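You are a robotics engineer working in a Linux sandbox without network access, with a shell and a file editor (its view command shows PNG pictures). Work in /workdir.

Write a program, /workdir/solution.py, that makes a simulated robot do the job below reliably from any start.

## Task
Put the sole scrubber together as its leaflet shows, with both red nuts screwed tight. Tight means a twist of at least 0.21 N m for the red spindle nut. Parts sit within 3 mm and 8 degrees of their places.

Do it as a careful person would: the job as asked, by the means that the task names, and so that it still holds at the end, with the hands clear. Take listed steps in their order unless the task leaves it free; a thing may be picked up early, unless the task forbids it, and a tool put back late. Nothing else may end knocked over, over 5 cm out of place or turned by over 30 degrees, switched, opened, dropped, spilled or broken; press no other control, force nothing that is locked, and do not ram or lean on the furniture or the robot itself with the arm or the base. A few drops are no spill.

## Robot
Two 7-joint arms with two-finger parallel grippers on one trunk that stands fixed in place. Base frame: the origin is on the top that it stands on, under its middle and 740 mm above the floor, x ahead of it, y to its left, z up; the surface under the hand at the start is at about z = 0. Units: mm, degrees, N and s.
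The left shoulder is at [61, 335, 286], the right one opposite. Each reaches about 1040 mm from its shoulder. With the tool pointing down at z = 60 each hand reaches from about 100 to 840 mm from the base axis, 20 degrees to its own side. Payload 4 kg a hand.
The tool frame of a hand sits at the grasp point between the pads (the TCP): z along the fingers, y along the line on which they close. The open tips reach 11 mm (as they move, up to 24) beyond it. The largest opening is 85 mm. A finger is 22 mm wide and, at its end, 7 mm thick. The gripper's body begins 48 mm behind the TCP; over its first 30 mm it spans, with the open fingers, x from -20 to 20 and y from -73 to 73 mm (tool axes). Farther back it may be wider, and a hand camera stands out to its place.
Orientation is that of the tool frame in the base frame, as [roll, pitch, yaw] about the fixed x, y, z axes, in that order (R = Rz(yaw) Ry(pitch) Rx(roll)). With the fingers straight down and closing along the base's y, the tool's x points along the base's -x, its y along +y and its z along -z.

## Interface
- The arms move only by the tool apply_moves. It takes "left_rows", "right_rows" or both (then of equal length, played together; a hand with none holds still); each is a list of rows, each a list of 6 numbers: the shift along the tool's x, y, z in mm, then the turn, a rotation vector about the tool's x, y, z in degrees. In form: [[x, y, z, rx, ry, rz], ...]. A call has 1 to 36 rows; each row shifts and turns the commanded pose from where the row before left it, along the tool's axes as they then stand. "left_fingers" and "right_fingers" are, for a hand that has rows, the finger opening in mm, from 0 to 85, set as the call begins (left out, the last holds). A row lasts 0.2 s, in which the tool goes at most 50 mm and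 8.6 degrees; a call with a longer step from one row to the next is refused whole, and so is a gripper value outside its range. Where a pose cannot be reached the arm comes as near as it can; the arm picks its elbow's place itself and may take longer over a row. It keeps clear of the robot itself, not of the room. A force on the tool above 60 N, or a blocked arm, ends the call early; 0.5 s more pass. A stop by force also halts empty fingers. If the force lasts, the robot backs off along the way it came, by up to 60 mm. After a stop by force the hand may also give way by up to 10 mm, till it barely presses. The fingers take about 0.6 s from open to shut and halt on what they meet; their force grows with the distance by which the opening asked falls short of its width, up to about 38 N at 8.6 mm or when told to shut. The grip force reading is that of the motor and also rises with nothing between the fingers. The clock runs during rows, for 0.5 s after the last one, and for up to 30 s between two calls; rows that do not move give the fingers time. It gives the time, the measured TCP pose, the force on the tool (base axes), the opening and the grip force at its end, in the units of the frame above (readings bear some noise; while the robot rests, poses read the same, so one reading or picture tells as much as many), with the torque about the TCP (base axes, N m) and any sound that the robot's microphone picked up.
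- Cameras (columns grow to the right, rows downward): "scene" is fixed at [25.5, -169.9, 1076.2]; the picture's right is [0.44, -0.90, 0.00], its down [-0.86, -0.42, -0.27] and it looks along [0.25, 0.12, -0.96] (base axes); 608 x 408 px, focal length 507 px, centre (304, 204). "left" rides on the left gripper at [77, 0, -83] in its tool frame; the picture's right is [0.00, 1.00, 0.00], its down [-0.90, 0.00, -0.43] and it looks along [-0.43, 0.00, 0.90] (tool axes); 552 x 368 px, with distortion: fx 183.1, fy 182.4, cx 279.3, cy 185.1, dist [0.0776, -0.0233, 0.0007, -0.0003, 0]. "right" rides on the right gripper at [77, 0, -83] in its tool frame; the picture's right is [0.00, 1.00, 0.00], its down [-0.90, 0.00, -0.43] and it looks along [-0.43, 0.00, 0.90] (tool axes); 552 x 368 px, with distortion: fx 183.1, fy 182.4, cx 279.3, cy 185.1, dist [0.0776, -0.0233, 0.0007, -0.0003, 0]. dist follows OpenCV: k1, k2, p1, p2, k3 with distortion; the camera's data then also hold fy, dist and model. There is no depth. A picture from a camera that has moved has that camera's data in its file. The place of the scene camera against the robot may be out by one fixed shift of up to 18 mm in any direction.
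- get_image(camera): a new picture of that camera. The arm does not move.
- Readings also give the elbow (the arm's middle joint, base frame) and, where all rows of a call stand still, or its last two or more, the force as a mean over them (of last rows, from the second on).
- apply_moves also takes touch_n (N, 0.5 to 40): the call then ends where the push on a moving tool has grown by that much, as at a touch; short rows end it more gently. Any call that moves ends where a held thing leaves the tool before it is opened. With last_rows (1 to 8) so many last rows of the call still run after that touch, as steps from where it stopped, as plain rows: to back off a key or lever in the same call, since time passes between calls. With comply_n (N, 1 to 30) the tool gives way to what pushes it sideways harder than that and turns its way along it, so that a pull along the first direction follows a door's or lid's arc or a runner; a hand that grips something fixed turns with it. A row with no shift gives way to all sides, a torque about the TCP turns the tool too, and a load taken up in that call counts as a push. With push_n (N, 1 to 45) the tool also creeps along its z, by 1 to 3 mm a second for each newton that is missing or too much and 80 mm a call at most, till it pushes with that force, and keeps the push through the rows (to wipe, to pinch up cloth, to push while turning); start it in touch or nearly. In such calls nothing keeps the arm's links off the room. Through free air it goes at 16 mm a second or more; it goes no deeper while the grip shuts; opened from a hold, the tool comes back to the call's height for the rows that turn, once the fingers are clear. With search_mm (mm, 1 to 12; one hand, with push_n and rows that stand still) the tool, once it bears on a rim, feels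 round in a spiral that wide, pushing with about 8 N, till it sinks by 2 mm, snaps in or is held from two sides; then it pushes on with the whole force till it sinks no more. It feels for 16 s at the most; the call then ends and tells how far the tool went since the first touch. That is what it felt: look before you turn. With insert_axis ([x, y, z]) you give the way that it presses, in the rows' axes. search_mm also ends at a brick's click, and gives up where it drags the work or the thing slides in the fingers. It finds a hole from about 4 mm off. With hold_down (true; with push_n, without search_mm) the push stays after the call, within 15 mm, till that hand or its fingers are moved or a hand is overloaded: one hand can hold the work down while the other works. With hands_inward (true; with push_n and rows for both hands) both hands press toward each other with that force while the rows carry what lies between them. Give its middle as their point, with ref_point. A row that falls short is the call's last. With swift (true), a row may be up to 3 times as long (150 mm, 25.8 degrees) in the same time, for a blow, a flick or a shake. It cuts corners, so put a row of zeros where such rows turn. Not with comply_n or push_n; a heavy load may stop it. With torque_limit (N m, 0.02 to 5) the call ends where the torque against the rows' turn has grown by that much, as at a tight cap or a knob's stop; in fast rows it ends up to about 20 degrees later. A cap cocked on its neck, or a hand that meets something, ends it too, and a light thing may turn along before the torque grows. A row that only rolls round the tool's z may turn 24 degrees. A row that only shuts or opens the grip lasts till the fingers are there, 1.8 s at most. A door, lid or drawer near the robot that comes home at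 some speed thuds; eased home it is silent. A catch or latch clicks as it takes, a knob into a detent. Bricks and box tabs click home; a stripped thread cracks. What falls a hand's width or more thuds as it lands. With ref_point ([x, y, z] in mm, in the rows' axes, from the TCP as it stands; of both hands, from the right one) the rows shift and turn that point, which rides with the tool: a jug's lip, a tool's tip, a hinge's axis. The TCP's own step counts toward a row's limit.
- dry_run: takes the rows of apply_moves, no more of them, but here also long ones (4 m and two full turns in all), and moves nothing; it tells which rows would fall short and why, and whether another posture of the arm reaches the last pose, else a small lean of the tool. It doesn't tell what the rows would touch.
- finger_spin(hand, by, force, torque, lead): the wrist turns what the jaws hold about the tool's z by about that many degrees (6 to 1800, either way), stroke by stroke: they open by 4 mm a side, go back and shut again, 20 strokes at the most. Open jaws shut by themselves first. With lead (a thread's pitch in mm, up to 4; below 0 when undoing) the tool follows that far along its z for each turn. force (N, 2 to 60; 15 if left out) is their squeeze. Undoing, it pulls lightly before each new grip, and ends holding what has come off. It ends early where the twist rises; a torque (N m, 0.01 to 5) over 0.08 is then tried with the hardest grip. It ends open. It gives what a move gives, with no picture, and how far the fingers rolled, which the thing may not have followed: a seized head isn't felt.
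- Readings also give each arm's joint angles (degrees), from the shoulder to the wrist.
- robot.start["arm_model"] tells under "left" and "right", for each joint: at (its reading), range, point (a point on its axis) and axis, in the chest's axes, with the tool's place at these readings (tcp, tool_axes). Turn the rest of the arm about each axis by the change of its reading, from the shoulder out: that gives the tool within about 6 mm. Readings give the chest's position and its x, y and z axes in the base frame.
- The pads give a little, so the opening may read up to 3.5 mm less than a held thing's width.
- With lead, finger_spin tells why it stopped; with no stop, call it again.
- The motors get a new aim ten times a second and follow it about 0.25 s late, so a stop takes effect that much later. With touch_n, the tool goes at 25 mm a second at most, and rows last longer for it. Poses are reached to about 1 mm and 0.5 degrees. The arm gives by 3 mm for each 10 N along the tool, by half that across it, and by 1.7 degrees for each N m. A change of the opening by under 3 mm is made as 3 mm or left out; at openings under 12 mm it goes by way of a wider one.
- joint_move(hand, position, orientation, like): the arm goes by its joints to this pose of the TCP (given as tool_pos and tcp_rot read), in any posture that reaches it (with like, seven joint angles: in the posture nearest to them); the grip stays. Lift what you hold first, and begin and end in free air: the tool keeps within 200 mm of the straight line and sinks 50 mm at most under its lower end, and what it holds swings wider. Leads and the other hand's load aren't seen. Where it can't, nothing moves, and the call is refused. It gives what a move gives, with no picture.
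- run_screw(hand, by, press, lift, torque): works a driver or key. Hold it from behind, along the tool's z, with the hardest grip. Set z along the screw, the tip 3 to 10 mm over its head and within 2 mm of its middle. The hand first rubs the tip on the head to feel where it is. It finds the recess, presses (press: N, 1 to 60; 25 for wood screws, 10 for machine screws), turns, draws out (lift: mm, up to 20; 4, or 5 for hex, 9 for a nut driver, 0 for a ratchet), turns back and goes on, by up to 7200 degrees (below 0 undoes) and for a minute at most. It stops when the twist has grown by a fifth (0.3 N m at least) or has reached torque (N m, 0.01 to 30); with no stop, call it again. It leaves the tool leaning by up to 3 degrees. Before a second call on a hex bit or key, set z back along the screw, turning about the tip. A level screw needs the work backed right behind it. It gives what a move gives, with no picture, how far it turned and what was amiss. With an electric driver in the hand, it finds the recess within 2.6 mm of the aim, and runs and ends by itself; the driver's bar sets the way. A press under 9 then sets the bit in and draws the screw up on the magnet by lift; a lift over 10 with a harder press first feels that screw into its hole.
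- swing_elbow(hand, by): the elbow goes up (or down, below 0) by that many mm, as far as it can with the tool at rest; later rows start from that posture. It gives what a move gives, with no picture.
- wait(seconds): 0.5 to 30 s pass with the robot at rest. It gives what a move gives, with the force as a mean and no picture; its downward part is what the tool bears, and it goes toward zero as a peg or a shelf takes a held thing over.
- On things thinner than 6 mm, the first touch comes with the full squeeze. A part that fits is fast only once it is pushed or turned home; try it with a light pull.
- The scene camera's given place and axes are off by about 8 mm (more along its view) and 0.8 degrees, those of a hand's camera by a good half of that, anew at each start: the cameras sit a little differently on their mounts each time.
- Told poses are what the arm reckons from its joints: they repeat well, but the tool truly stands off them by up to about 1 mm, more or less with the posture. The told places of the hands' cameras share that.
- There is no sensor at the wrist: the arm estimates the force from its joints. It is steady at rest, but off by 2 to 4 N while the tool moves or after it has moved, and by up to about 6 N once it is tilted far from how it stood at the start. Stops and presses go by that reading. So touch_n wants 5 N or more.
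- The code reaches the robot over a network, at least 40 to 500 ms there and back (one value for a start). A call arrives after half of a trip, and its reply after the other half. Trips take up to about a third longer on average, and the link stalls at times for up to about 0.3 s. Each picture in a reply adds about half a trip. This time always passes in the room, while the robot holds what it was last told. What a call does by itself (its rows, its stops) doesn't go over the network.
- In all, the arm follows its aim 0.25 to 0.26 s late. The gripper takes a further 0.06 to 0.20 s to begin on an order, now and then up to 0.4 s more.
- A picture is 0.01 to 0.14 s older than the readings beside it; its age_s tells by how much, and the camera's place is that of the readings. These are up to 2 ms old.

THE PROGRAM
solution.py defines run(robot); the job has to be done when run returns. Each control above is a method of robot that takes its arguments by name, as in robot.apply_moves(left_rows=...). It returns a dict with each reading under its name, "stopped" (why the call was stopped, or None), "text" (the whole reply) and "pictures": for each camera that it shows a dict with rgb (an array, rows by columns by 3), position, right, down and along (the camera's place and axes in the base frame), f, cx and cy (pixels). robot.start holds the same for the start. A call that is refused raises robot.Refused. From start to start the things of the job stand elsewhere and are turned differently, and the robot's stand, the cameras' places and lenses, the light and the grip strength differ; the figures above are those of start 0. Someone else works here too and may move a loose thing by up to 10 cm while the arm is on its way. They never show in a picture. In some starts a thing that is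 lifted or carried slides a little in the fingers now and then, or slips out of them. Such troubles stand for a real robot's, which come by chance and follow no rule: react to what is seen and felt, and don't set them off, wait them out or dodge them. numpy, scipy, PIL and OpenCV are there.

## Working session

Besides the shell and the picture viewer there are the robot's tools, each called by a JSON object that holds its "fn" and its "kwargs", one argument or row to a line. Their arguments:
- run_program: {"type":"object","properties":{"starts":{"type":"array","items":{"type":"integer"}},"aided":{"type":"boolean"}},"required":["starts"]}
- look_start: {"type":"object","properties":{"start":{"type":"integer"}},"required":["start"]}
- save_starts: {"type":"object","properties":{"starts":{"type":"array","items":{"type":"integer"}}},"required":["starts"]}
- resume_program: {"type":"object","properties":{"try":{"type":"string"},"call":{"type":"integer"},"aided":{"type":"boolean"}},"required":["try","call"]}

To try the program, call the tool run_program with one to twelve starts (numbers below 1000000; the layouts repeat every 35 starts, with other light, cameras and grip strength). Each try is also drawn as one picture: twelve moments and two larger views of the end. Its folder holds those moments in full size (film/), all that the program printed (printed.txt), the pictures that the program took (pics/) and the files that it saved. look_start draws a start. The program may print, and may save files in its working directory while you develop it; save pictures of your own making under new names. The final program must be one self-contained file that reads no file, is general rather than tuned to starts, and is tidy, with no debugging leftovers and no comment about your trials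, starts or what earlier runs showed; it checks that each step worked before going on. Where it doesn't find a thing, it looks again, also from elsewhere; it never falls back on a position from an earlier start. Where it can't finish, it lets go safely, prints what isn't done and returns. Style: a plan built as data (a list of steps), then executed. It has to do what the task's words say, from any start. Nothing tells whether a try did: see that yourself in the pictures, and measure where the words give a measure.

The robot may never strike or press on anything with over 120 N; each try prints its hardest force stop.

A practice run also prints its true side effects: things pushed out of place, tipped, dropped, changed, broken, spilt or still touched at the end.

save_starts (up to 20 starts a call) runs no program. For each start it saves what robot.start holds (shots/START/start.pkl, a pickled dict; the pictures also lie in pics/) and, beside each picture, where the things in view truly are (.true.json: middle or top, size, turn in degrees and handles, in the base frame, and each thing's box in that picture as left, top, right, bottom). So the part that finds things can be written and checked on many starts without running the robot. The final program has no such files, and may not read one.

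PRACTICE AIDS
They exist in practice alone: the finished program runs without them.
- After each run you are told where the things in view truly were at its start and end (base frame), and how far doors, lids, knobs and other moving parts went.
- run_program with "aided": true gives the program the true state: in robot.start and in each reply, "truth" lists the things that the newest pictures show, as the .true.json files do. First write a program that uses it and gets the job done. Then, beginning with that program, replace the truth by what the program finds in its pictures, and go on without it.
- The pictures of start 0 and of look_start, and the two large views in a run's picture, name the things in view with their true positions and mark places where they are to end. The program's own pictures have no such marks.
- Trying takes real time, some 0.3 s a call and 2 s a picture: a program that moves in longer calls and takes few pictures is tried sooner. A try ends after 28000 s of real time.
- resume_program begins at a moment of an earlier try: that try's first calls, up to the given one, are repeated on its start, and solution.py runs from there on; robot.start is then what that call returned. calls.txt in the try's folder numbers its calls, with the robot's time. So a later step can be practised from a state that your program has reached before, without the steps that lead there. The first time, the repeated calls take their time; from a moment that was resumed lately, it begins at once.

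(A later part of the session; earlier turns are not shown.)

View /workdir/runs/043_start88/film.png

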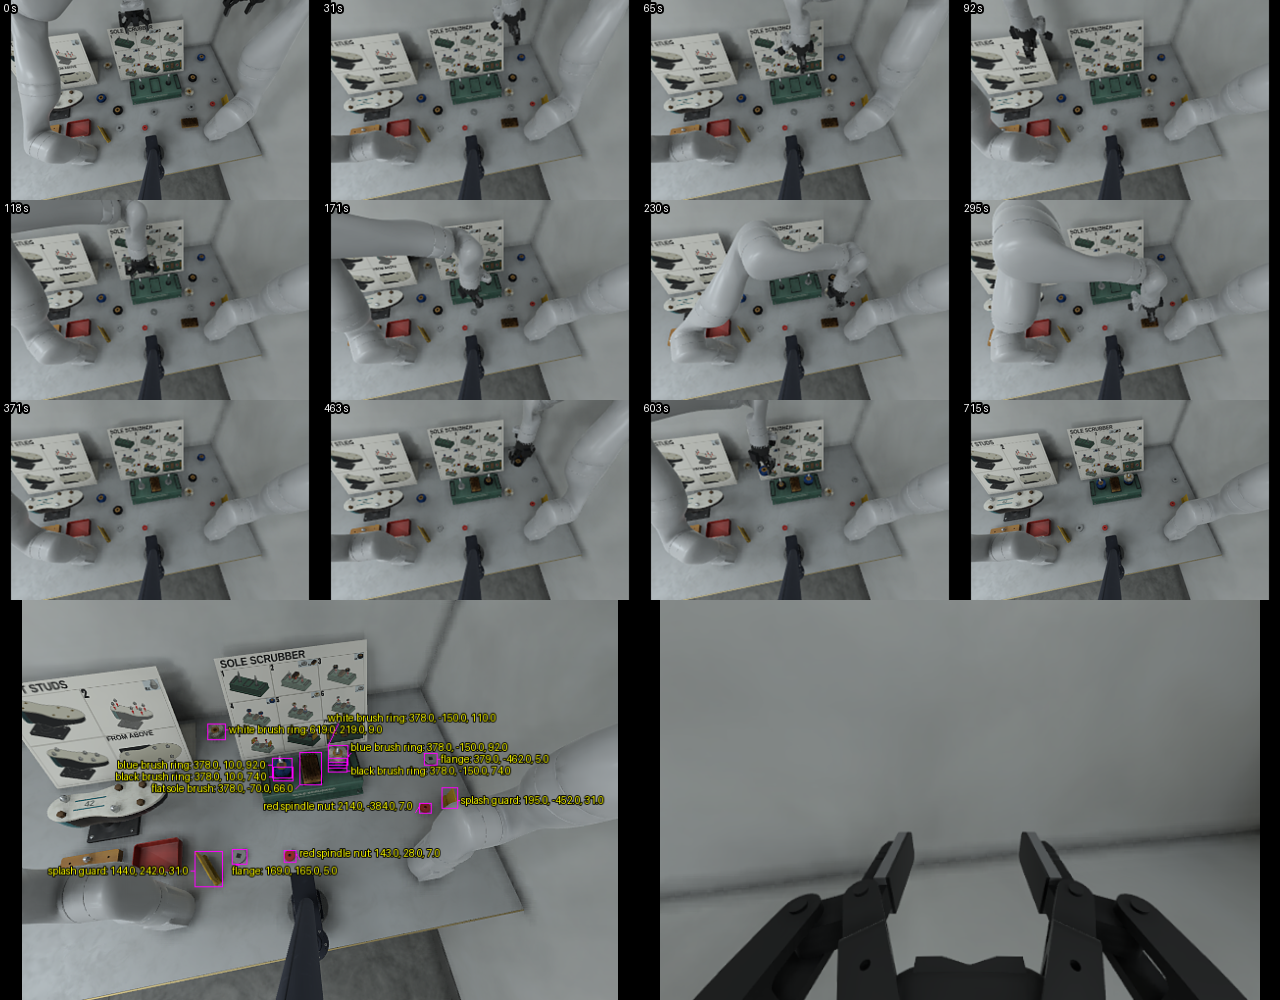

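```bash
cd /workdir; wc -l src/*.py; cat src/a_head.py src/b_camera.py
```

```text
  207 src/a_head.py
  217 src/b_camera.py
  338 src/c_parts.py
   69 src/d_arm.py
  125 src/e_map.py
  149 src/f_hand.py
  345 src/g_plan.py
  398 src/h_job.py
 1848 total
"""Put the sole scrubber together as its leaflet shows.

The hand cameras survey the bench, are calibrated on the housing, and yield the parts and a
height map of all that stands in the way.  PLAN is then executed step by step: for each step a
part, an arm and a grasp are chosen that keep clear of the map, and the result is checked.
Lengths are in mm and angles in degrees; the bench top is at z = 0.
"""
from contextlib import suppress
from dataclasses import dataclass, field
from functools import cache, cached_property
from itertools import product

import cv2
import numpy as np
from scipy import ndimage
from scipy.optimize import least_squares
from scipy.spatial.transform import Rotation

# ---------------------------------------------------------------- the kit and its leaflet

PLAN = [  # (action, part, side of the housing: -1 right, 0 middle, +1 left)
    ("mount", "flange", -1), ("mount", "flange", 1), ("mount", "brush", 0),
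    ("mount", "black ring", -1), ("mount", "black ring", 1),
    ("mount", "blue ring", -1), ("mount", "blue ring", 1),
    ("mount", "white ring", -1), ("mount", "white ring", 1),
    ("mount", "flange", -1), ("mount", "flange", 1),
    ("mount", "guard", -1), ("mount", "guard", 1),
    ("mount", "nut", -1), ("tighten", "nut", -1),
    ("mount", "nut", 1), ("tighten", "nut", 1),
]


@dataclass(frozen=True)
class Kind:
    slabs: tuple  # from its foot up: half sizes along its own x and y, and the height of each slab's top
    period: float  # the turn after which it fits again; 0 if it fits at any turn
    width: float  # between the pads, which close along its y
    floor: float  # height of the fingertips over its foot when it is held
    falls: tuple = ()  # the other ways in which it can lie, as turns about its own axes

    @property
    def rests(self):
        """Its orientations on the bench, but for a turn about the upright."""
        turns = {(axis, sign * angle % 360) for axis, angle in self.falls for sign in (1, -1)}
        return [np.eye(3)] + [turn(*fall) for fall in sorted(turns)]

    @cached_property
    def half(self):
        return max(self.slabs)[:2]

    @property
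    def height(self):
        return self.slabs[-1][2]

    @property
    def round(self):
        return self.half[0] == self.half[1]

    @property
    def middle(self):
        return np.array([0, 0, self.height / 2])

    @cached_property
    def hull(self):
        """Points whose convex hull is the part's."""
        points, bottom = [], 0.0
        for half_x, half_y, top in self.slabs:
            for z in (bottom, top):
                points += list(circle(half_x, z, 24)[0]) if self.round else product((-half_x, half_x), (-half_y, half_y), [z])
            bottom = top
        return np.array(points)

    @cached_property
    def edges(self):
        """Points spread over the edges of that hull."""
        return self.hull[::2] if self.round else np.array([(a + b) / 2 for a, b in product(self.hull, self.hull)])

    def bottom(self, pose):
        """The height of the lowest point of a part in this pose."""
        return pose(self.hull)[:, 2].min()

    def quarter_turns(self, axes):
        """How many quarter turns between the pads stand a part with these axes upright."""
        up = abs(axes[2, 2]) if self.period == 90 else axes[2, 2]
        return 0 if up > 0.7 else 1 if abs(axes[2, 0]) > 0.7 else 2

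    def face(self, pose, eye):
        """The height of the face that a part in this pose turns to an eye."""
        return self.height * (pose.inverse()(eye)[2] > self.height / 2)

    def upturned(self, pose):
        return pose * Pose(2 * self.middle, turn("x", 180))

    def plainly(self, pose):
        """The same pose of a round part told with its y level and, if both its faces are alike, its z upward."""
        if not self.round or pose.upright:
            return pose
        x, y, z = pose.R[:, 2] * (-1 if self.period == 90 and pose.R[2, 2] < 0 else 1)
        axes = turn("z", np.degrees(np.arctan2(y, x))) @ turn("y", np.degrees(np.arctan2(np.hypot(x, y), z)))
        return Pose(pose(self.middle) - axes @ self.middle, axes)


ROUND_FALLS = (("y", 90), ("y", 180))
RING = Kind(((27.5, 27.5, 18.0),), 90.0, 55.0, 3.0, ROUND_FALLS)
KINDS = {"flange": Kind(((20.0, 20.0, 9.0),), 90.0, 40.0, 2.0, ROUND_FALLS),
         "black ring": RING, "blue ring": RING, "white ring": RING,
         "nut": Kind(((10.0, 10.0, 4.0), (15.0, 15.0, 14.0)), 0.0, 29.0, 4.0, ROUND_FALLS),
         "guard": Kind(((45.0, 9.0, 15.0), (45.0, 2.5, 62.0)), 180.0, 4.0, 40.0, (("x", 98), ("y", 90))),
         "brush": Kind(((45.0, 25.0, 12.0), (42.5, 22.5, 32.0)), 180.0, 45.0, 15.0, (("x", 90), ("y", 90), ("y", 180)))}
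CELL, LEVEL_STEP = 2.0, 6.0  # of the bench maps
BOARD_Z = 300.0  # how high a leaning board is taken to be

# The housing, in its own frame: x across, y along, origin on the bench under its middle.
DECK_Z, FRAME_Z, COLLAR_Z, SHOULDER_Z, PIN_Z = 50.0, 57.0, 56.0, 122.0, 143.5
THREAD_Z = 135.0  # of a nut's foot as it takes the thread
SPINDLE_Y, SLOT_Y, COLLAR_R, FRAME_WALL = 80.0, 135.0, 16.0, 4.0
FRAMES = [(0.0, 45.7, 25.7), (-SLOT_Y, 45.7, 9.7), (SLOT_Y, 45.7, 9.7)]  # y, inner half sizes
HOUSING_HALF = (72.0, 152.0)
HUB_R, HOLE_HALF = 14.3, 6.5
THREAD_PITCH = 1.25

UP = np.array([0.0, 0.0, 1.0])
HANDS = ("right", "left")
SIDE = {"right": -1, "left": 1}


# ---------------------------------------------------------------- small geometry

def turn(axis, angle):
    """Rotation matrix about one of the axes 'x', 'y', 'z'."""
    c, s = np.cos(np.radians(angle)), np.sin(np.radians(angle))
    return np.array({"x": [[1, 0, 0], [0, c, -s], [0, s, c]],
                     "y": [[c, 0, s], [0, 1, 0], [-s, 0, c]],
                     "z": [[c, -s, 0], [s, c, 0], [0, 0, 1]]}[axis], float)


def pointing_down(yaw, lean=0.0):
    """Tool axes with the camera looking toward yaw; lean tips the hand about its closing line."""
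    return turn("z", yaw) @ np.diag([-1.0, 1.0, -1.0]) @ turn("y", lean)


def wrap(angle, period=360.0):
    return (angle + period / 2) % period - period / 2


def unit(vectors):
    return vectors / np.maximum(np.linalg.norm(vectors, axis=-1, keepdims=True), 1e-9)


@dataclass
class Pose:
    p: np.ndarray
    R: np.ndarray

    @staticmethod
    def flat(x, y, z=0.0, yaw=0.0):
        return Pose(np.array([x, y, z], float), turn("z", yaw))

    @property
    def yaw(self):
        return np.degrees(np.arctan2(self.R[1, 0], self.R[0, 0]))

    @property
    def upright(self):
        """Whether a part in this pose stands level on its foot."""
        return bool(self.R[2, 2] > 0.9999)

    def __call__(self, points):
        return np.asarray(points) @ self.R.T + self.p

    def __mul__(self, other):
        return Pose(self(other.p), self.R @ other.R)

    def inverse(self):
        return Pose(-self.R.T @ self.p, self.R.T)

    def shifted(self, by):
        return Pose(self.p + by, self.R)

    def step_to(self, other):
        """The shift and the turn (rotation vector), in this pose's own axes, that lead to the other."""
        return np.r_[self.R.T @ (other.p - self.p), Rotation.from_matrix(self.R.T @ other.R).as_rotvec(degrees=True)]

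    def nudged(self, step):
        """This pose after a shift and a turn (rotation vector) in its own axes."""
        return self * Pose(np.asarray(step[:3], float), Rotation.from_rotvec(step[3:], degrees=True).as_matrix())


def circle(radius, z, count=32):
    """Points of a level circle and their outward normals."""
    angles = np.linspace(0, 2 * np.pi, count, endpoint=False)
    normals = np.c_[np.cos(angles), np.sin(angles), np.zeros(count)]
    return normals * radius + UP * z, normals


def rectangle(half_x, half_y, z, corner, spacing):
    """Points on the sides of a level rectangle, short of its corners, and their outward normals."""
    points, normals = [], []
    for normal in np.array([[1.0, 0, 0], [-1, 0, 0], [0, 1, 0], [0, -1, 0]]):
        along = np.cross(UP, normal)
        out, half = abs(normal @ [half_x, half_y, 0]), abs(along @ [half_x, half_y, 0]) - corner
        for offset in np.linspace(-half, half, max(2, int(2 * half / spacing) + 1)):
            points.append(normal * out + along * offset + UP * z)
            normals.append(normal)
    return np.array(points), np.array(normals)


# ---------------------------------------------------------------- pictures

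FINGER_OUTLINE = [(0, 335), (70, 268), (130, 245), (178, 202), (236, 202), (236, 285), (324, 285),
                  (324, 202), (382, 202), (430, 245), (490, 268), (552, 325), (552, 368), (0, 368)]


class Eye:
    """A hand camera: its lens, its white balance and its mount on the tool."""

    def __init__(self, picture, tool):
        self.focal = np.array([picture["f"], picture["fy"]])
        self.centre = np.array([picture["cx"], picture["cy"]])
        self.dist = np.array(picture["dist"])
        axes = np.c_[picture["right"], picture["down"], picture["along"]]
        self.mount = tool.inverse() * Pose(np.array(picture["position"], float), axes)
        self.free = np.zeros(picture["rgb"].shape[:2], np.uint8)  # pixels not hidden by open fingers
        self.free[3:-3, 3:-3] = 1
        cv2.fillPoly(self.free, [np.array(FINGER_OUTLINE)], 0)
        self.white = np.ones(3, np.float32)

    def balance(self, views):
        """Take the bench, which fills most of these views, as neutral grey of brightness 1."""
        self.white = np.median(np.concatenate([v.rgb[self.free > 0][::7] for v in views]), 0).astype(np.float32)

    def pixels(self, points):
        """Pixels of points given in the camera's axes, and whether the lens takes them in."""
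        depth = np.maximum(points[..., 2], 1e-3)
        x, y = np.clip(points[..., 0] / depth, -3, 3), np.clip(points[..., 1] / depth, -3, 3)
        k1, k2, p1, p2, k3 = self.dist.tolist()
        r2 = x * x + y * y
        gain = 1 + r2 * (k1 + r2 * (k2 + r2 * k3))
        bent = np.stack([x * gain + 2 * p1 * x * y + p2 * (r2 + 2 * x * x),
                         y * gain + 2 * p2 * x * y + p1 * (r2 + 2 * y * y)], -1)
        return bent * self.focal + self.centre, (points[..., 2] > 1) & (r2 < 3.0)


class View:
    """One picture and the tool pose it was taken from."""

    def __init__(self, eye, rgb, tool):
        self.eye, self.rgb, self.tool = eye, rgb, tool

    @property
    def camera(self):
        return self.tool * self.eye.mount

    def project(self, points, camera=None):
        camera = camera or self.camera
        return self.eye.pixels((points - camera.p) @ camera.R)[0]

    def locate(self, points):
        """Pixels of the points (far outside the picture where the lens misses them)."""
        camera = self.camera
        pixels, seen = self.eye.pixels((points - camera.p) @ camera.R)
        return np.where(seen[..., None], pixels, -99).astype(np.float32)

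    def sample(self, image, points):
        """Values of the image at a 2-D array of points, and where open fingers don't hide them."""
        pixels = self.locate(points)
        return (cv2.remap(image, pixels, None, cv2.INTER_LINEAR),
                cv2.remap(self.eye.free, pixels, None, cv2.INTER_NEAREST) > 0)

    def shows(self, points):
        return self.sample(self.eye.free, points[None])[1][0]

    def colours(self):
        return self.rgb.astype(np.float32) / self.eye.white

    def channel(self, name):
        return tint(self.colours(), name)


def tint(colours, name):
    """How much white-balanced colours show the named quality."""
    red, green, blue = np.moveaxis(colours, -1, 0)
    level = colours.max(-1) + 0.12
    return {"light": lambda: (red + green + blue) / 3,
            "warm": lambda: red - blue,
            "green": lambda: (green - red) / level,
            "red": lambda: (red - green - np.abs(green - blue)) / level,
            "orange": lambda: np.minimum(red - blue, 2.5 * (green - blue)) / level,
            "yellow": lambda: (np.minimum(red, green) - blue) / level,
            "blue": lambda: (blue - red) / level}[name]()


def level_grid(xs, ys, z):
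    return np.stack(np.broadcast_arrays(xs[:, None], ys[None, :], z), -1)


def match_oblong(image, cell, half_x, half_y):
    """For each cell of a map, how well an oblong there is filled and set off from its rim, and its best turn."""
    reach = int((np.hypot(half_x, half_y) + 15) / cell)
    offsets, yaws, scores = np.arange(-reach, reach + 1) * cell, np.arange(0, 180, 3), []
    for yaw in yaws:
        beyond = np.abs(level_grid(offsets, offsets, 0.0) @ turn("z", yaw))[..., :2] - [half_x, half_y]
        core, rim = beyond.max(-1) < 0, (beyond.max(-1) >= 0) & (beyond.max(-1) < 12)
        ends, sides = rim & (beyond[..., 0] >= 0), rim & (beyond[..., 1] >= 0)
        scores.append(cv2.filter2D(image, -1, core / core.sum() - 0.25 * (ends / ends.sum() + sides / sides.sum())))
    return np.max(scores, 0), yaws[np.argmax(scores, 0)]


def find_edges(view, image, points, normals, reach, sign):
    """Search the image across the model's edges for the steepest rise (sign 1), fall (-1) or either (0).

    Returns the pixels found, the search directions and the steepness.
    """
    start = view.project(points)
    along = view.project(points + 0.1 * np.cross(UP, normals)) - start
    across = unit(along[:, ::-1] * [1, -1])
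    across *= np.sign(((view.project(points + 0.1 * normals) - start) * across).sum(1))[:, None]
    return search_across(image, start, across, reach, sign)


def search_across(image, start, across, reach, sign):
    steps = np.arange(-reach - 0.75, reach + 0.76, 0.25)
    track = (start[:, None] + steps[None, :, None] * across[:, None]).astype(np.float32)
    profile = cv2.remap(image, track, None, cv2.INTER_CUBIC)
    slope = profile[:, 4:] - profile[:, :-4]
    slope = np.where(np.reshape(sign, (-1, 1)) == 0, np.abs(slope), slope * np.reshape(sign, (-1, 1)))
    best, rows = slope[:, 1:-1].argmax(1) + 1, np.arange(len(start))
    before, peak, after = slope[rows, best - 1], slope[rows, best], slope[rows, best + 1]
    fine = np.clip(0.5 * (before - after) / np.minimum(before - 2 * peak + after, -1e-6), -1, 1)
    return start + (steps[best + 2] + 0.25 * fine)[:, None] * across, across, peak


# ---------------------------------------------------------------- the housing, and calibration on it

def spot_housing(views):
    """Rough pose of the housing: the green oblong of its size that the views agree on."""
    xs, ys = np.arange(100, 800, 2 * CELL), np.arange(-600, 600, 2 * CELL)
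    votes, count = 0, 0
    for view in views:
        green, seen = view.sample(view.channel("green"), level_grid(xs, ys, DECK_Z))
        votes, count = votes + (seen & (green > 0.13)), count + seen
    green = ndimage.grey_closing(votes / np.maximum(count, 2), 5) ** 3
    scores, yaws = match_oblong(green.astype(np.float32), 2 * CELL, *HOUSING_HALF)
    row, column = np.unravel_index(scores.argmax(), scores.shape)
    return Pose.flat(xs[row], ys[column], 0, wrap(yaws[row, column], 180)) if scores.max() > 0.3 else None


def match_frames(view, housing):
    """Pixels of the deck's four outer frame corners, by matching a drawing of the black frames."""
    cell = 1.5
    xs, ys = np.arange(-105, 105.1, cell), np.arange(-195, 195.1, cell)
    x, y = np.meshgrid(xs[28:-28], ys[28:-28], indexing="ij")
    black = np.hypot(x, np.abs(y) - SPINDLE_Y) < COLLAR_R
    for middle, half_x, half_y in FRAMES:
        outside = np.maximum(np.abs(x) - half_x, np.abs(y - middle) - half_y)
        black |= (outside > -0.5) & (outside < FRAME_WALL + 0.5)
    drawing = cv2.GaussianBlur(black.astype(np.float32), (0, 0), 1.0)
    drawing -= cv2.GaussianBlur(drawing, (0, 0), 5.0)
    shade = -np.log(view.colours()[..., 1] + 0.1)
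    best = (-1.0, None)
    for scale, yaw in product(np.arange(0.94, 1.061, 0.015), np.arange(-6, 6.1, 1.5)):
        guess = housing * Pose.flat(0, 0, (DECK_Z + FRAME_Z) / 2, yaw)
        top, seen = view.sample(shade, guess(level_grid(xs * scale, ys * scale, 0.0)))
        seen = seen.astype(np.float32)
        top = seen * (top - cv2.GaussianBlur(top * seen, (0, 0), 5.0) / (cv2.GaussianBlur(seen, (0, 0), 5.0) + 1e-3))
        _, score, _, (column, row) = cv2.minMaxLoc(cv2.matchTemplate(top, drawing, cv2.TM_CCORR_NORMED))
        if score > best[0]:
            best = (score, guess, scale, np.array([row - 28, column - 28, 0]) * cell)
    _, guess, scale, shift = best
    corners = np.array([[sx * 46.0, sy * 110.0, 0.0] for sx, sy in product((-1, 1), (-1, 1))])
    return corners + UP * (DECK_Z + FRAME_Z) / 2, view.project(guess((corners + shift) * scale))


def frame_edges(view, housing, reach):
    """Outline of the frames and collars against the green deck: model points, pixels, directions."""
    pieces = []
    for middle, half_x, half_y in FRAMES:
        for wall, outward in ((0.0, -1), (FRAME_WALL, 1)):
            points, normals = rectangle(half_x + wall, half_y + wall, 0.0, 5 + wall, 6)
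            pieces.append((points + [0, middle, 0], normals * outward))
    for side in (-1, 1):
        points, normals = circle(COLLAR_R, 0.0, 16)
        pieces.append((points + [0, side * SPINDLE_Y, 0], normals))
    points, normals = map(np.concatenate, zip(*pieces))
    facing = ((housing.inverse()(view.camera.p) - points) * normals).sum(1) > 0
    points[:, 2] = np.where(facing, DECK_Z, FRAME_Z)
    pixels = view.locate(housing(points))
    usable = view.shows(housing(points))
    for side in (-1, 1):
        spindle = view.project(housing(np.linspace([0, side * SPINDLE_Y, DECK_Z], [0, side * SPINDLE_Y, PIN_Z], 30)))
        usable &= np.linalg.norm(pixels[:, None] - spindle, axis=2).min(1) > 9
    points, normals = points[usable], normals[usable]
    found, across, steep = find_edges(view, view.colours()[..., 1].copy(), housing(points), normals @ housing.R.T, reach, 1)
    clear = steep > 0.4 * np.median(steep)
    return points[clear], found[clear], across[clear]


def calibrate(views, housing):
    """Fit the camera's mount and the housing's pose to views from all round.

    Returns the pose and the median misfit in pixels.
    """
    eye = views[0].eye

    def adjust(sights):
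        def moved(step):
            return housing * Pose.flat(step[0], step[1], 0, step[2]), eye.mount.nudged(step[3:])

        def misfit(step):
            pose, mount = moved(step)
            return np.concatenate([((view.project(pose(points), view.tool * mount) - found) * across).sum(1)
                                   for view, (points, found, across) in zip(views, sights)] + [0.05 * step])

        fit = least_squares(misfit, np.zeros(9), loss="soft_l1", f_scale=0.3, max_nfev=25)
        return (*moved(fit.x), np.median(np.abs(fit.fun)))

    matches = [match_frames(view, housing) for view in views]
    housing, eye.mount, error = adjust([(np.repeat(corners, 2, 0), np.repeat(pixels, 2, 0), np.tile(np.eye(2), (4, 1)))
                                        for corners, pixels in matches])
    for reach in (2.0, 1.5, 1.0):
        housing, eye.mount, error = adjust([frame_edges(view, housing, reach) for view in views])
    return housing, error
```

```bash
cd /workdir; cat src/c_parts.py
```

```text
# ---------------------------------------------------------------- finding the parts

SHIFT, RISE, TILT, TURN = [0, 1], [2], [3, 4], [5]  # what a fit may change, of bench_steps
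SEEN = 0.62  # how well the views have to bear out a part


def ramp(values, low, high):
    return np.clip((values - low) / (high - low), 0, 1)


def band(image, inner, outer):
    """Mean of a bench map over a ring round each cell."""
    reach = int(outer / CELL)
    radius = np.hypot(*np.mgrid[-reach:reach + 1, -reach:reach + 1]) * CELL
    kernel = ((radius >= inner) & (radius <= outer)).astype(np.float32)
    return cv2.filter2D(image, -1, kernel / kernel.sum())


def evidence(view, xs, ys, base):
    """For each kind a map of how much the view speaks for such a part standing there, and a map of what it sees."""
    colours = view.colours()
    flange, seen = view.sample(colours, level_grid(xs, ys, base + KINDS["flange"].height))
    light = tint(flange, "light")
    face = band(light, 10.5, 17) + 1e-3
    blemish = np.sqrt(np.abs(band(light * light, 10.5, 17) / face ** 2 - 1))
    blemish += band(np.abs(tint(flange, "blue")) + np.abs(tint(flange, "green")), 0, 17)
    maps = {"flange": ramp(1 - band(light, 0, 4.5) / face - 2 * blemish, 0.1, 0.35) * ramp(face, 0.4, 0.6)}

    red = ramp(tint(flange, "red"), 0.2, 0.35)
    maps["nut"] = ramp(band(red, 5, 12) - 1.5 * band(red, 20, 28), 0.45, 0.7)

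    ring = view.sample(colours, level_grid(xs, ys, base + RING.height))[0]
    light, orange = tint(ring, "light"), ramp(tint(ring, "orange"), 0.15, 0.3)
    hub = ramp(band(orange, 9.5, 13) - band(orange, 18, 25), 0.5, 0.7)
    hub *= ramp(1 - band(light, 0, 4.5) / (band(light, 9.5, 13) + 0.05), 0.2, 0.4)
    blue, bright = ramp(band(tint(ring, "blue"), 18, 25), 0.25, 0.4), ramp(band(light, 18, 25), 0.35, 0.55)
    maps["blue ring"] = hub * blue
    maps["white ring"] = hub * (1 - blue) * bright
    maps["black ring"] = hub * (1 - blue) * (1 - bright)

    yellow = ramp(tint(colours, "yellow"), 0.25, 0.38)
    smooth = cv2.blur(colours, (3, 3))
    brown = ramp(tint(smooth, "orange"), 0.12, 0.25) * (1 - yellow)
    bristles = brown * ramp(tint(smooth, "light"), 0.45, 0.3)
    for name, layers in (("guard", ((yellow, 5), (yellow, 30), (yellow, 52))), ("brush", ((brown, 8), (bristles, 26)))):
        maps[name] = np.min([view.sample(image, level_grid(xs, ys, base + z))[0] for image, z in layers], 0)
    return maps, band(seen.astype(np.float32), 0, 14) > 0.9


def spot_parts(views, xs, ys, base=0.0):
    """All that looks like a part standing at this height in the area, best first: (name, rough pose)."""
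    votes, count = dict.fromkeys(KINDS, 0), 0
    for view in views:
        maps, seen = evidence(view, xs, ys, base)
        count = count + seen
        for name, kind in KINDS.items():
            votes[name] = votes[name] + seen * (cv2.dilate(maps[name], np.ones((3, 3))) if kind.round else maps[name])
    found = []
    for name, kind in KINDS.items():
        share = (votes[name] / np.maximum(count, min(len(views), 4))).astype(np.float32)
        best, yaws = ((cv2.GaussianBlur(share, (0, 0), 1.0), np.zeros_like(share)) if kind.round else
                      match_oblong(share, CELL, kind.half[0], kind.width / 2 + 1))
        while best.max() > 0.25:
            row, column = np.unravel_index(best.argmax(), best.shape)
            found.append((best.max(), name, Pose.flat(xs[row], ys[column], base, yaws[row, column])))
            best[np.hypot(xs[:, None] - xs[row], ys - ys[column]) < 1.4 * kind.half[0]] = 0
    return [(name, pose) for _, name, pose in sorted(found, key=lambda entry: -entry[0])]


def outline(name):
    """A part's level edges: points and outward normals, their heights on the side toward the camera and
    on the far side (None where there is no edge to go by), the tint that shows them and its outward change."""
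    top, hole = KINDS[name.removeprefix("upturned ")].height, rectangle(HOLE_HALF, HOLE_HALF, 0, 2.2, 2)
    if name == "flange":
        return [(hole, top, top, "light", 1)]
    if name.endswith("nut"):
        return [(circle(3.7, 0, 12), top, top, "warm", 1), (circle(14.6, 0), *((5.0, top) if name == "nut" else (0.0, 9.0)), "red", -1)]
    if name == "guard":
        return [(rectangle(45, 9, 0, 3, 3), 0.7, 14.3, "yellow", -1), (rectangle(45, 2.5, 0, 2, 6), None, top - 1, "yellow", -1)]
    if name == "brush":
        points, normals = rectangle(42.5, 22.5, 0, 7, 4)
        sides = normals[:, 1] != 0
        return [(rectangle(45, 25, 0, 7, 3), 1.5, None, "warm", -1), ((points[sides], normals[sides]), None, top - 2, "orange", -1)]
    return [(hole, top, top, "warm", 1), (circle(HUB_R, 0), top, top, "warm", -1)]


def part_edges(view, name, pose, reach):
    """The part's edges in a view: model points, pixels found, search directions, and which are distinct."""
    eye, pieces = pose.inverse()(view.camera.p), []
    for (points, normals), near, far, channel, sign in outline(name):
        heights = np.where(((eye - points) * normals).sum(1) > 0, np.float64(near), np.float64(far))
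        keep = np.isfinite(heights)
        points, normals = (points + np.outer(heights, UP))[keep], normals[keep]
        if keep.any():
            found, across, steep = find_edges(view, view.channel(channel), pose(points), normals @ pose.R.T, reach, sign)
            pieces.append((points, found, across, steep > 0.05))
    return [np.concatenate(column) for column in zip(*pieces)]


def fit_part(views, name, pose, freedoms, reaches=(4.0, 2.0, 1.5)):
    """Fit a part's pose to its edges; the freedoms are the steps, in its own axes, that it may take.

    Returns the pose and the share of its edges that are where that pose puts them.
    """
    for reach in reaches:
        sights = [part_edges(view, name, pose, reach) for view in views]

        def misfit(amounts):
            moved = pose.nudged(amounts @ freedoms)
            return np.concatenate([np.where(distinct, ((view.project(moved(points)) - found) * across).sum(1), 9)
                                   for view, (points, found, across, distinct) in zip(views, sights)] + [0.02 * amounts])

        fit = least_squares(misfit, np.zeros(len(freedoms)), loss="soft_l1", f_scale=0.3, max_nfev=20)
        pose = pose.nudged(fit.x @ freedoms)
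    return pose, np.mean(np.abs(fit.fun[:-len(freedoms)]) < 1.0)


def fit_by_hole(views, name, pose, freedoms):
    """Like fit_part for a part with a square hole, whose turn comes from the fourfold pattern of light round it."""
    spokes = circle(1, 0, 48)[1]
    rim = np.multiply.outer([1.05, 1.17, 1.3], spokes) * HOLE_HALF + UP * KINDS[name].height

    def squared(pose):
        light = sum(view.sample(view.channel("light"), pose(rim))[0].sum(0) for view in views)
        return pose * Pose.flat(0, 0, 0, np.angle(light @ (spokes[:, 0] + 1j * spokes[:, 1]) ** 4, deg=True) / 4)

    for reaches in ((4.0, 2.0), (1.5,)):
        pose = squared(pose)
        pose, support = fit_part(views, name, pose, bench_steps(pose)[freedoms], reaches)
    return squared(pose), support


def bench_steps(pose):
    """Shifts along and turns about the bench's x, y and z, as steps in the pose's own axes."""
    return np.kron(np.eye(2), pose.R)


class Silhouettes:
    """The patches that mark a part in some views, to which its shape can be fitted however it lies.

    They are those of its colour; of a ring only the hub counts, and of a flange the dark hole.
    """
    FAN = circle(1, 0, 24)[1][:, :2].T

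    def __init__(self, views, name):
        self.views, self.name, self.kind = views, name, KINDS[name]
        self.patches = [self.find_patches(view.colours()) for view in views]

    def marking(self, colours):
        """Positive where a picture shows the part's mark."""
        if self.name == "guard":
            return tint(colours, "yellow") - 0.28
        if self.name == "nut":
            return tint(colours, "red") - 0.2
        smooth, near = cv2.GaussianBlur(colours, (0, 0), 0.7), np.ones((7, 7))
        if self.name == "flange":
            face = cv2.morphologyEx(smooth, cv2.MORPH_CLOSE, cv2.getStructuringElement(cv2.MORPH_ELLIPSE, (13, 13)))
            shade, grey = tint(smooth, "light") / tint(face, "light"), 0.3 - np.abs(tint(face, "blue")) - np.abs(tint(face, "green"))
            return np.minimum(np.minimum(0.5 + 0.5 * cv2.erode(shade, near), 0.8) - shade, grey)
        brown = np.minimum(tint(smooth, "orange") - 0.13, 0.38 - cv2.dilate(tint(smooth, "yellow"), np.ones((3, 3))))
        warm = tint(smooth, "warm")
        if self.kind is RING:
            return np.minimum(brown - 0.05, warm - 0.45 * (cv2.dilate(warm, near) + cv2.erode(warm, near)))
        return brown

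    def find_patches(self, colours):
        """Convex outlines of the marks in a picture."""
        fine = (cv2.resize(self.marking(colours), None, fx=3, fy=3) > 0).astype(np.uint8)
        patches = []
        for contour in cv2.findContours(fine, cv2.RETR_LIST, cv2.CHAIN_APPROX_SIMPLE)[0]:
            hull, size = cv2.convexHull(contour), -cv2.contourArea(contour, oriented=True)
            if size > 100 and (self.name != "flange" or 0.85 * cv2.contourArea(hull) < size < 4000):
                patches.append((hull.astype(np.float32) - 1) / 3)
        return patches

    def shape(self, view, pose):
        """Points that span the part's mark as this view sees it."""
        kind = self.kind
        if kind.period == 90:
            face = kind.face(pose, view.camera.p)
            return pose((circle(HUB_R, face, 24) if kind is RING else rectangle(HOLE_HALF, HOLE_HALF, face, 1, 9))[0])
        return pose(kind.hull - (0.0 if kind.round else 1.5) * np.sign(kind.hull - kind.middle))

    def compare(self, view, patches, pose):
        """How far the patches at this pose reach in each direction, which of these the view shows, and their overlap."""
        points = self.shape(view, pose)
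        pixels = view.project(points)
        expected, area = cv2.convexHull(pixels.astype(np.float32)), cv2.contourArea
        shown = view.shows(points)[(pixels @ self.FAN).argmax(0)]
        own = [patch for patch in patches if area(patch) < 4 * area(expected)
               and cv2.intersectConvexConvex(expected, patch)[0] > 0.4 * min(area(patch), area(expected))]
        if not own:
            return np.zeros(len(shown)), shown & False, 0.0
        found = cv2.convexHull(np.concatenate(own))
        common = cv2.intersectConvexConvex(expected, found)[0]
        return (found[:, 0] @ self.FAN).max(0), shown, common / (area(expected) + area(found) - common)

    def fit(self, pose, freedoms):
        """The pose that fits best near this one, and how well it overlaps the patches in each view."""
        for loss in ("soft_l1", "cauchy"):
            sights = [self.compare(view, patches, pose) for view, patches in zip(self.views, self.patches)]
            steps = bench_steps(pose)[freedoms]

            def misfit(amounts):
                moved = pose.nudged(amounts @ steps)
                return np.concatenate([(reach - (view.project(self.shape(view, moved)) @ self.FAN).max(0))[shown]
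                                       for view, (reach, shown, _) in zip(self.views, sights)] + [0.01 * amounts])

            pose = pose.nudged(least_squares(misfit, np.zeros(len(steps)), loss=loss, f_scale=0.7, max_nfev=20).x @ steps)
        return pose, np.array([self.compare(view, patches, pose)[2] for view, patches in zip(self.views, self.patches)])

    def wood_match(self, pose):
        """How much lighter a brush in this pose looks where its wood is than where its bristles are."""
        face = rectangle(25, 10, 0, 0, 10)[0]
        pieces = [rectangle(45, 25, 6, 8, 10), rectangle(42, 22, 24, 8, 10), (face, 0 * face - UP), (face + UP * 30, 0 * face + UP)]
        points, normals = map(np.concatenate, zip(*pieces))
        total = 0
        for view in self.views:
            facing = np.maximum((unit(pose.inverse()(view.camera.p) - points) * normals).sum(1) - 0.3, 0)
            total += (view.sample(view.channel("light"), pose(points)[None])[0][0] - 0.3) @ (facing * np.sign(12 - points[:, 2]))
        return total

    def spot(self, xs, ys, solids, known):
        """Places off the solids at which the views agree on a mark that no part in a known pose accounts for, best first."""
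        grid = np.array([level_grid(xs, ys, z) for z in np.arange(4, 165, 7)])
        votes = count = 0
        for view, patches in zip(self.views, self.patches):
            marks = np.zeros_like(view.eye.free)
            for patch in patches:
                if all(self.compare(view, [patch], pose)[2] < 0.5 for pose in known):
                    cv2.fillConvexPoly(marks, patch.round().astype(np.int32), 1)
            marked, seen = view.sample(marks, np.concatenate(grid))
            votes, count = votes + (seen & (marked > 0)), count + seen
        share = ((votes > 1) * votes / np.maximum(count, 3)).reshape(grid.shape[:3]) ** 2
        for solid in solids:
            share[share > 0] *= solid.distance(grid[share > 0]) > 2
        share, places = ndimage.gaussian_filter(share, (0.7, 1.5, 1.5)), []
        while share.max() > 0.02 and len(places) < 6:
            places.append(grid[np.unravel_index(share.argmax(), share.shape)])
            share[np.linalg.norm(grid - places[-1], axis=-1) < 20 + self.kind.half[0]] = 0
        return places

    def fit_anyhow(self, place, solids):
        """The best fit for a part near this place: with any side down on the bench, or else on or against a solid."""
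        kind, resting, others = self.kind, [], []
        for side, yaw in product((("z", 0), ("y", 45), *kind.falls), range(0, 360, 45)):
            axes = turn("z", yaw) @ turn(*side)
            mark = UP * kind.height if kind.period == 90 else kind.middle
            others.append(self.fit(Pose(place - axes @ mark, axes), SHIFT + RISE + TURN))
            if side != ("y", 45):
                resting.append(self.fit(others[-1][0].shifted(UP * -kind.bottom(others[-1][0])), SHIFT + TURN))
        others.sort(key=lambda fit: -fit[1].mean())
        tilted = [self.fit(pose, SHIFT + RISE + TILT + TURN) for pose, _ in others[:12]]

        def merit(fit, bonus):
            pose, overlaps = fit
            propped = min(solid.distance(pose(kind.edges)).min() for solid in solids) < 8
            return overlaps.mean() + bonus + 0.01 * min(kind.bottom(pose), 0) - 0.1 * (not propped and bonus < 0)

        fits = [(fit, bonus) for group, bonus in ((resting, 0.0), (others[:1], -0.03), (tilted, -0.06)) for fit in group]
        pose, overlaps = max(fits, key=lambda entry: merit(*entry))[0]
        if self.name == "brush":
            pose = max(pose, kind.upturned(pose), key=self.wood_match)
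        return kind.plainly(pose), np.sort(overlaps)[min(len(overlaps) // 2, len(overlaps) - 2)]


def measure(views, name, pose):
    """Pose of a part that lies about so, and how well the views bear it out (0 to 1)."""
    kind = KINDS[name]
    if kind.period == 90 and pose.upright:
        return fit_by_hole(views, name, pose, SHIFT)
    freedoms = SHIFT if kind.round and pose.upright else SHIFT + TURN
    pose, overlaps = Silhouettes(views, name).fit(pose, freedoms)
    if pose.upright:
        details = pose, bench_steps(pose)[freedoms], (4.0, 2.0, 1.5)[name != "brush":]
        pose, share = fit_part(views, name, *details)
        if name == "nut" and fit_part(views, "upturned nut", *details)[1] > share + 0.15:
            pose = kind.upturned(pose)
    return pose, np.median(overlaps)


def showing(views, place, most=4):
    """The nearest views that show a place."""
    views = [view for view in views if view.shows(place + circle(12, 0, 6)[0]).all()]
    return sorted(views, key=lambda view: np.linalg.norm(view.camera.p - place))[:most]


def sight(views, name, pose):
    """Measure a part near this pose in the nearest views that show it; None if they don't bear it out."""
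    kind = KINDS[name]
    views = showing(views, pose(kind.middle))
    for chosen in [views] * (len(views) > 1) + [[view] for view in views]:
        found, support = measure(chosen, name, pose)
        if support > SEEN and np.linalg.norm(found(kind.middle) - pose(kind.middle)) < 0.8 * kind.half[0]:
            return found
    return None


def on_seat(views, name, seat):
    """Whether the views show a part of this name on this seat."""
    kind = KINDS[name]
    if not views:
        return False
    if name == "nut":  # as far down its thread as this, or farther
        pose, overlaps = Silhouettes(views, name).fit(seat, RISE)
        return np.median(overlaps) > 0.5 and -14 < pose.p[2] - seat.p[2] < 4
    if not kind.round:
        pose, support = measure(views, name, seat)
        return support > 0.5 and np.abs(seat.step_to(pose)).max() < 6
    return name == disc_name(views, kind, seat)


def disc_name(views, kind, pose):
    """Which flange or ring lies in this pose, by the colours of its face; None if it looks like neither."""
    def sample(view):
        face = kind.face(pose, view.camera.p)
        return view.sample(view.colours(), pose([circle(radius, face)[0] for radius in (11.5, kind.half[0] - 4)]))[0]

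    hub, rim = np.concatenate([sample(view) for view in views], 1)
    orange, light = np.mean(tint(hub, "orange") > 0.1), np.median(tint(hub, "light"))
    tinge = np.median(np.abs(tint(rim, "blue")) + np.abs(tint(rim, "green")))
    if orange > 0.5 and np.median(tint(rim, "blue")) > 0.3:
        return "blue ring"
    if orange > 0.5 and tinge < 0.25:
        return "white ring" if np.median(tint(rim, "light")) > 0.6 * light else "black ring"
    return "flange" if orange < 0.1 and light > 0.22 + 2.2 * tinge else None


def spot_lost(views, name, xs, ys, solids, known):
    """Poses in which a part of this name may lie in the area, off the solids and besides the known poses of its like."""
    kind = KINDS[name]
    for place in Silhouettes(views, name).spot(xs[::2], ys[::2], solids, known):
        chosen = showing(views, place, 8)
        if len(chosen) > 1:
            pose, support = Silhouettes(chosen, name).fit_anyhow(place, solids)
            if (support > SEEN and min(solid.distance(pose(kind.middle)) for solid in solids) > -1
                    and (kind.period != 90 or disc_name(chosen, kind, pose) == name)):
                yield pose
```

```bash
cd /workdir; cat src/d_arm.py src/e_map.py
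```

```text
# ---------------------------------------------------------------- the arms

class Arm:
    """Kinematics of one arm, kept in the elbow-up posture in which its links lie in an upright plane."""

    def __init__(self, start, hand):
        model = start["arm_model"][hand]
        chest = Pose(np.array(start["chest position"]), np.array(start["chest axes"]).T)
        points, tcp = chest(model["point"]), chest(model["tcp"])
        self.shoulder = np.array([points[0, 0], points[0, 1], points[1, 2]])
        self.upper, self.fore, self.hand = np.linalg.norm(np.diff([*points[1:6:2], tcp], axis=0), axis=1)
        self.limits = np.array(model["range"]) + np.outer([5, 3, 3, 4, 5, 4, 7], [1, -1])
        self.limits[0, 1] = 86  # the arm stays in front of the trunk
        self.limits[3, 0], self.limits[5, 0] = 22, 12  # a nearly straight elbow or wrist follows rows badly
        side = SIDE[hand]
        self.signs = np.array([-side, 1, side, 1, side, 1, side])
        self.shunned = []  # postures near which the arm has met something, or was not let pass

    def posture(self, tool):
        """Joint angles that reach the tool pose, or None."""
        wrist = tool.p - self.hand * tool.R[:, 2] - self.shoulder
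        bend = (wrist @ wrist - self.upper ** 2 - self.fore ** 2) / (2 * self.upper * self.fore)
        if abs(bend) > 1:
            return None
        bend = np.arccos(bend)
        pitch = np.arctan2(np.hypot(*wrist[:2]), wrist[2]) - np.arctan2(self.fore * np.sin(bend),
                                                                        self.upper + self.fore * np.cos(bend))
        swing, pitch, bend = np.degrees([np.arctan2(wrist[1], wrist[0]), pitch, bend])
        rest = (turn("z", swing) @ turn("y", pitch + bend)).T @ tool.R * [-1, -1, 1]
        roll = np.degrees(np.arctan2(rest[1, 2], rest[0, 2]))
        rest = turn("z", -roll) @ rest
        tip, spin = np.degrees([np.arctan2(rest[0, 2], rest[2, 2]), np.arctan2(rest[1, 0], rest[1, 1])])
        joints = np.array([swing, pitch, 0, bend, roll, tip, spin]) * self.signs
        possible = np.all((joints > self.limits[:, 0]) & (joints < self.limits[:, 1]))
        return joints if possible and not self.trespasses(joints) else None

    def trespasses(self, postures):
        """How many of the shunned postures these come near."""
        return sum(np.abs(postures - other).max(-1).min() < 15 for other in self.shunned)

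    def follow(self, tools):
        """Postures that go smoothly through a row of tool poses, or None."""
        postures = []
        for tool in tools:
            postures.append(self.posture(tool))
            if postures[-1] is None:
                return None
        return postures if np.abs(np.diff(postures, axis=0)).max(initial=0) < 35 else None

    def legs(self, start, goal, longest):
        """Postures that cut a swing into legs so short that the arm takes each straight in its joints."""
        middle = (start + goal) / 2
        first, half, last = (self.links(joints)[2].p for joints in (start, middle, goal))
        if (np.linalg.norm((first + last) / 2 - half) < 70 and np.linalg.norm(last - first) < longest
                and np.all(np.abs(goal - start) < [90] * 6 + [140])):
            return [goal]
        return self.legs(start, middle, longest) + self.legs(middle, goal, longest)

    def links(self, joints):
        """Elbow, wrist and tool pose at these joint angles."""
        q = joints * self.signs
        axes = turn("z", q[0]) @ turn("y", q[1])
        elbow = self.shoulder + self.upper * axes[:, 2]
        axes = axes @ turn("z", q[2]) @ turn("y", q[3])
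        wrist = elbow + self.fore * axes[:, 2]
        axes = axes @ turn("z", q[4]) @ turn("y", q[5]) @ turn("z", q[6]) * [-1, -1, 1]
        return elbow, wrist, Pose(wrist + self.hand * axes[:, 2], axes)


# ---------------------------------------------------------------- what stands in the way

class Solid:
    """An upright convex prism with a level or sloping top."""
    berth = 0.0  # the extra room that the arm's bulky joints are given

    def __init__(self, corners, top, slope=(0.0, 0.0), shrink=0.0):
        self.corners = cv2.convexHull(np.asarray(corners, np.float32)[:, :2].copy())[:, 0].astype(float)
        self.normals = unit(np.roll(self.corners, -1, 0) - self.corners)[:, ::-1] * [1, -1]
        self.offsets = (self.normals * self.corners).sum(1) - shrink
        self.top, self.slope = top, np.array(slope)
        self.middle = np.append(self.corners.mean(0), 0.0)

    @staticmethod
    def box(pose, half, top):
        return Solid(pose([[x * half[0], y * half[1], 0] for x, y in product((-1, 1), (-1, 1))]), top)

    @staticmethod
    def column(middle, radius, top):
        return Solid(circle(radius, 0, 16)[0][:, :2] + middle[:2], top)

    def distance(self, points):
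        side = (points[..., :2] @ self.normals.T - self.offsets).max(-1)
        above = (points[..., 2] - self.top - points[..., :2] @ self.slope) / np.hypot(1, np.linalg.norm(self.slope))
        return np.hypot(np.maximum(side, 0), np.maximum(above, 0)) + np.minimum(np.maximum(side, above), 0)


class Wall(Solid):
    """The solid that fills all beyond a line."""
    berth = 15.0

    def __init__(self, outward, offset):
        along = np.array([-outward[1], outward[0]])
        super().__init__([2000 * a * along + (offset + 2000 * b) * outward for a, b in product((-1, 1), (0, 1))], 3000.0)


class ArmBase(Solid):
    """An arm's base, with the room that the robot keeps round it from a little above the bench."""

    def __init__(self, arm, top):
        super().__init__(circle(51, 0, 16)[0] + arm.shoulder, top)

    def distance(self, points):
        return super().distance(points) - np.interp(points[..., 2], [20, 35, 60], [0, 9, 14])


def part_solid(kind, pose):
    hull = pose(kind.hull)
    return Solid(hull, hull[:, 2].max())


def sweep_heights(views, xs, ys):
    """Points at which the views agree on the pattern that they see, from a sweep of level planes."""
    shades = [cv2.GaussianBlur(np.log(view.channel("light") + 0.15), (0, 0), 0.7) for view in views]
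    levels, agreement = np.arange(0, 280, LEVEL_STEP), []
    for z in levels:
        grid = level_grid(xs, ys, z).astype(np.float32)
        total, squares, count = np.zeros((3, len(xs), len(ys)), np.float32)
        for view, shade in zip(views, shades):
            if view.camera.p[2] > z + 50:
                pattern, seen = view.sample(shade, grid)
                seen = cv2.GaussianBlur(seen.astype(np.float32), (0, 0), 1.5) > 0.999
                pattern -= cv2.GaussianBlur(pattern, (0, 0), 1.5)
                pattern *= seen / np.sqrt(cv2.GaussianBlur(pattern * pattern, (0, 0), 1.8) + 1e-3)
                total, squares, count = total + pattern, squares + pattern * pattern, count + seen
        agreement.append(cv2.GaussianBlur(total * total - squares, (0, 0), 1.8) / np.maximum(count * (count - 1), 12))
    return level_grid(xs, ys, levels[np.argmax(agreement, 0)])[np.max(agreement, 0) > 0.25]


def clusters(points, least):
    """Groups of at least so many points that hang together."""
    cells = np.round((points - points.min(0)) / [2 * CELL, 2 * CELL, LEVEL_STEP]).astype(int)
    filled = np.zeros(cells.max(0) + 1, bool)
    filled[tuple(cells.T)] = True
    labels = ndimage.label(ndimage.maximum_filter(filled, (7, 7, 4)))[0][tuple(cells.T)]
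    return [points[labels == label] for label in np.flatnonzero(np.bincount(labels) >= least)]


def enclose(points):
    """A solid round the points; a leaning board is taken to go on above what was seen of it."""
    level = np.c_[points[:, :2], np.ones(len(points))]
    triples = np.random.default_rng(0).integers(len(points), size=(300, 3))
    planes = (np.linalg.pinv(level[triples]) @ points[triples, 2:])[..., 0]
    fits = np.abs(planes @ level.T - points[:, 2]) < 10
    board = fits[fits.sum(1).argmax()]
    *slope, top = np.linalg.lstsq(level[board], points[board, 2], rcond=None)[0]
    steepness = np.linalg.norm(slope)
    if steepness < 1 or board.mean() < 0.4 or points[board, 2].min() > 40:
        return Solid(points, np.percentile(points[:, 2], 90) + 8, shrink=2.0)
    seen = points[board, :2]
    foot, ridge = (seen + np.outer(z - top - seen @ slope, slope) / steepness ** 2 for z in (0.0, BOARD_Z))
    return Solid(np.r_[foot, ridge], top + 5, slope, shrink=3.0)


def find_walls(marks, inside):
    """Walls that rise from long straight marks on the bench, beyond all the points inside."""
    walls = []
    while True:
        best = (150, None, None)
        for outward in circle(1, 0, 720)[1][:, :2]:
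            beyond = np.sort(marks @ outward)
            beyond = beyond[beyond > (inside @ outward).max()]
            counts = np.searchsorted(beyond, beyond + 14) - np.arange(len(beyond))
            if len(beyond) and counts.max() > best[0]:
                best = (counts.max(), outward, beyond[counts.argmax()] + 7)
        _, outward, offset = best
        if outward is None:
            return walls
        walls.append(Wall(outward, offset))
        marks = marks[marks @ outward < offset - 25]


def map_bench(views, known):
    """Solids for all that the views show besides the known solids: furniture, leaflets and walls."""
    def clear_of(solids, points):
        return points[np.min([solid.distance(points) for solid in solids], 0) > 22]

    points = clear_of(known, sweep_heights(views, np.arange(60, 840, 2 * CELL), np.arange(-680, 680, 2 * CELL)))
    solids = [enclose(group) for group in clusters(points[points[:, 2] > 15], 120)]
    solids = [solid for solid in solids if solid.distance(np.array([k.middle for k in known])).min() > 0]
    inside = np.concatenate([solid.corners for solid in known])
    unseen = Wall(np.array([1.0, 0.0]), max(inside[:, 0].max() + 80, 700))
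    return solids + [unseen] + find_walls(clear_of(solids + [unseen], points[points[:, 2] < 9])[:, :2], inside)
```

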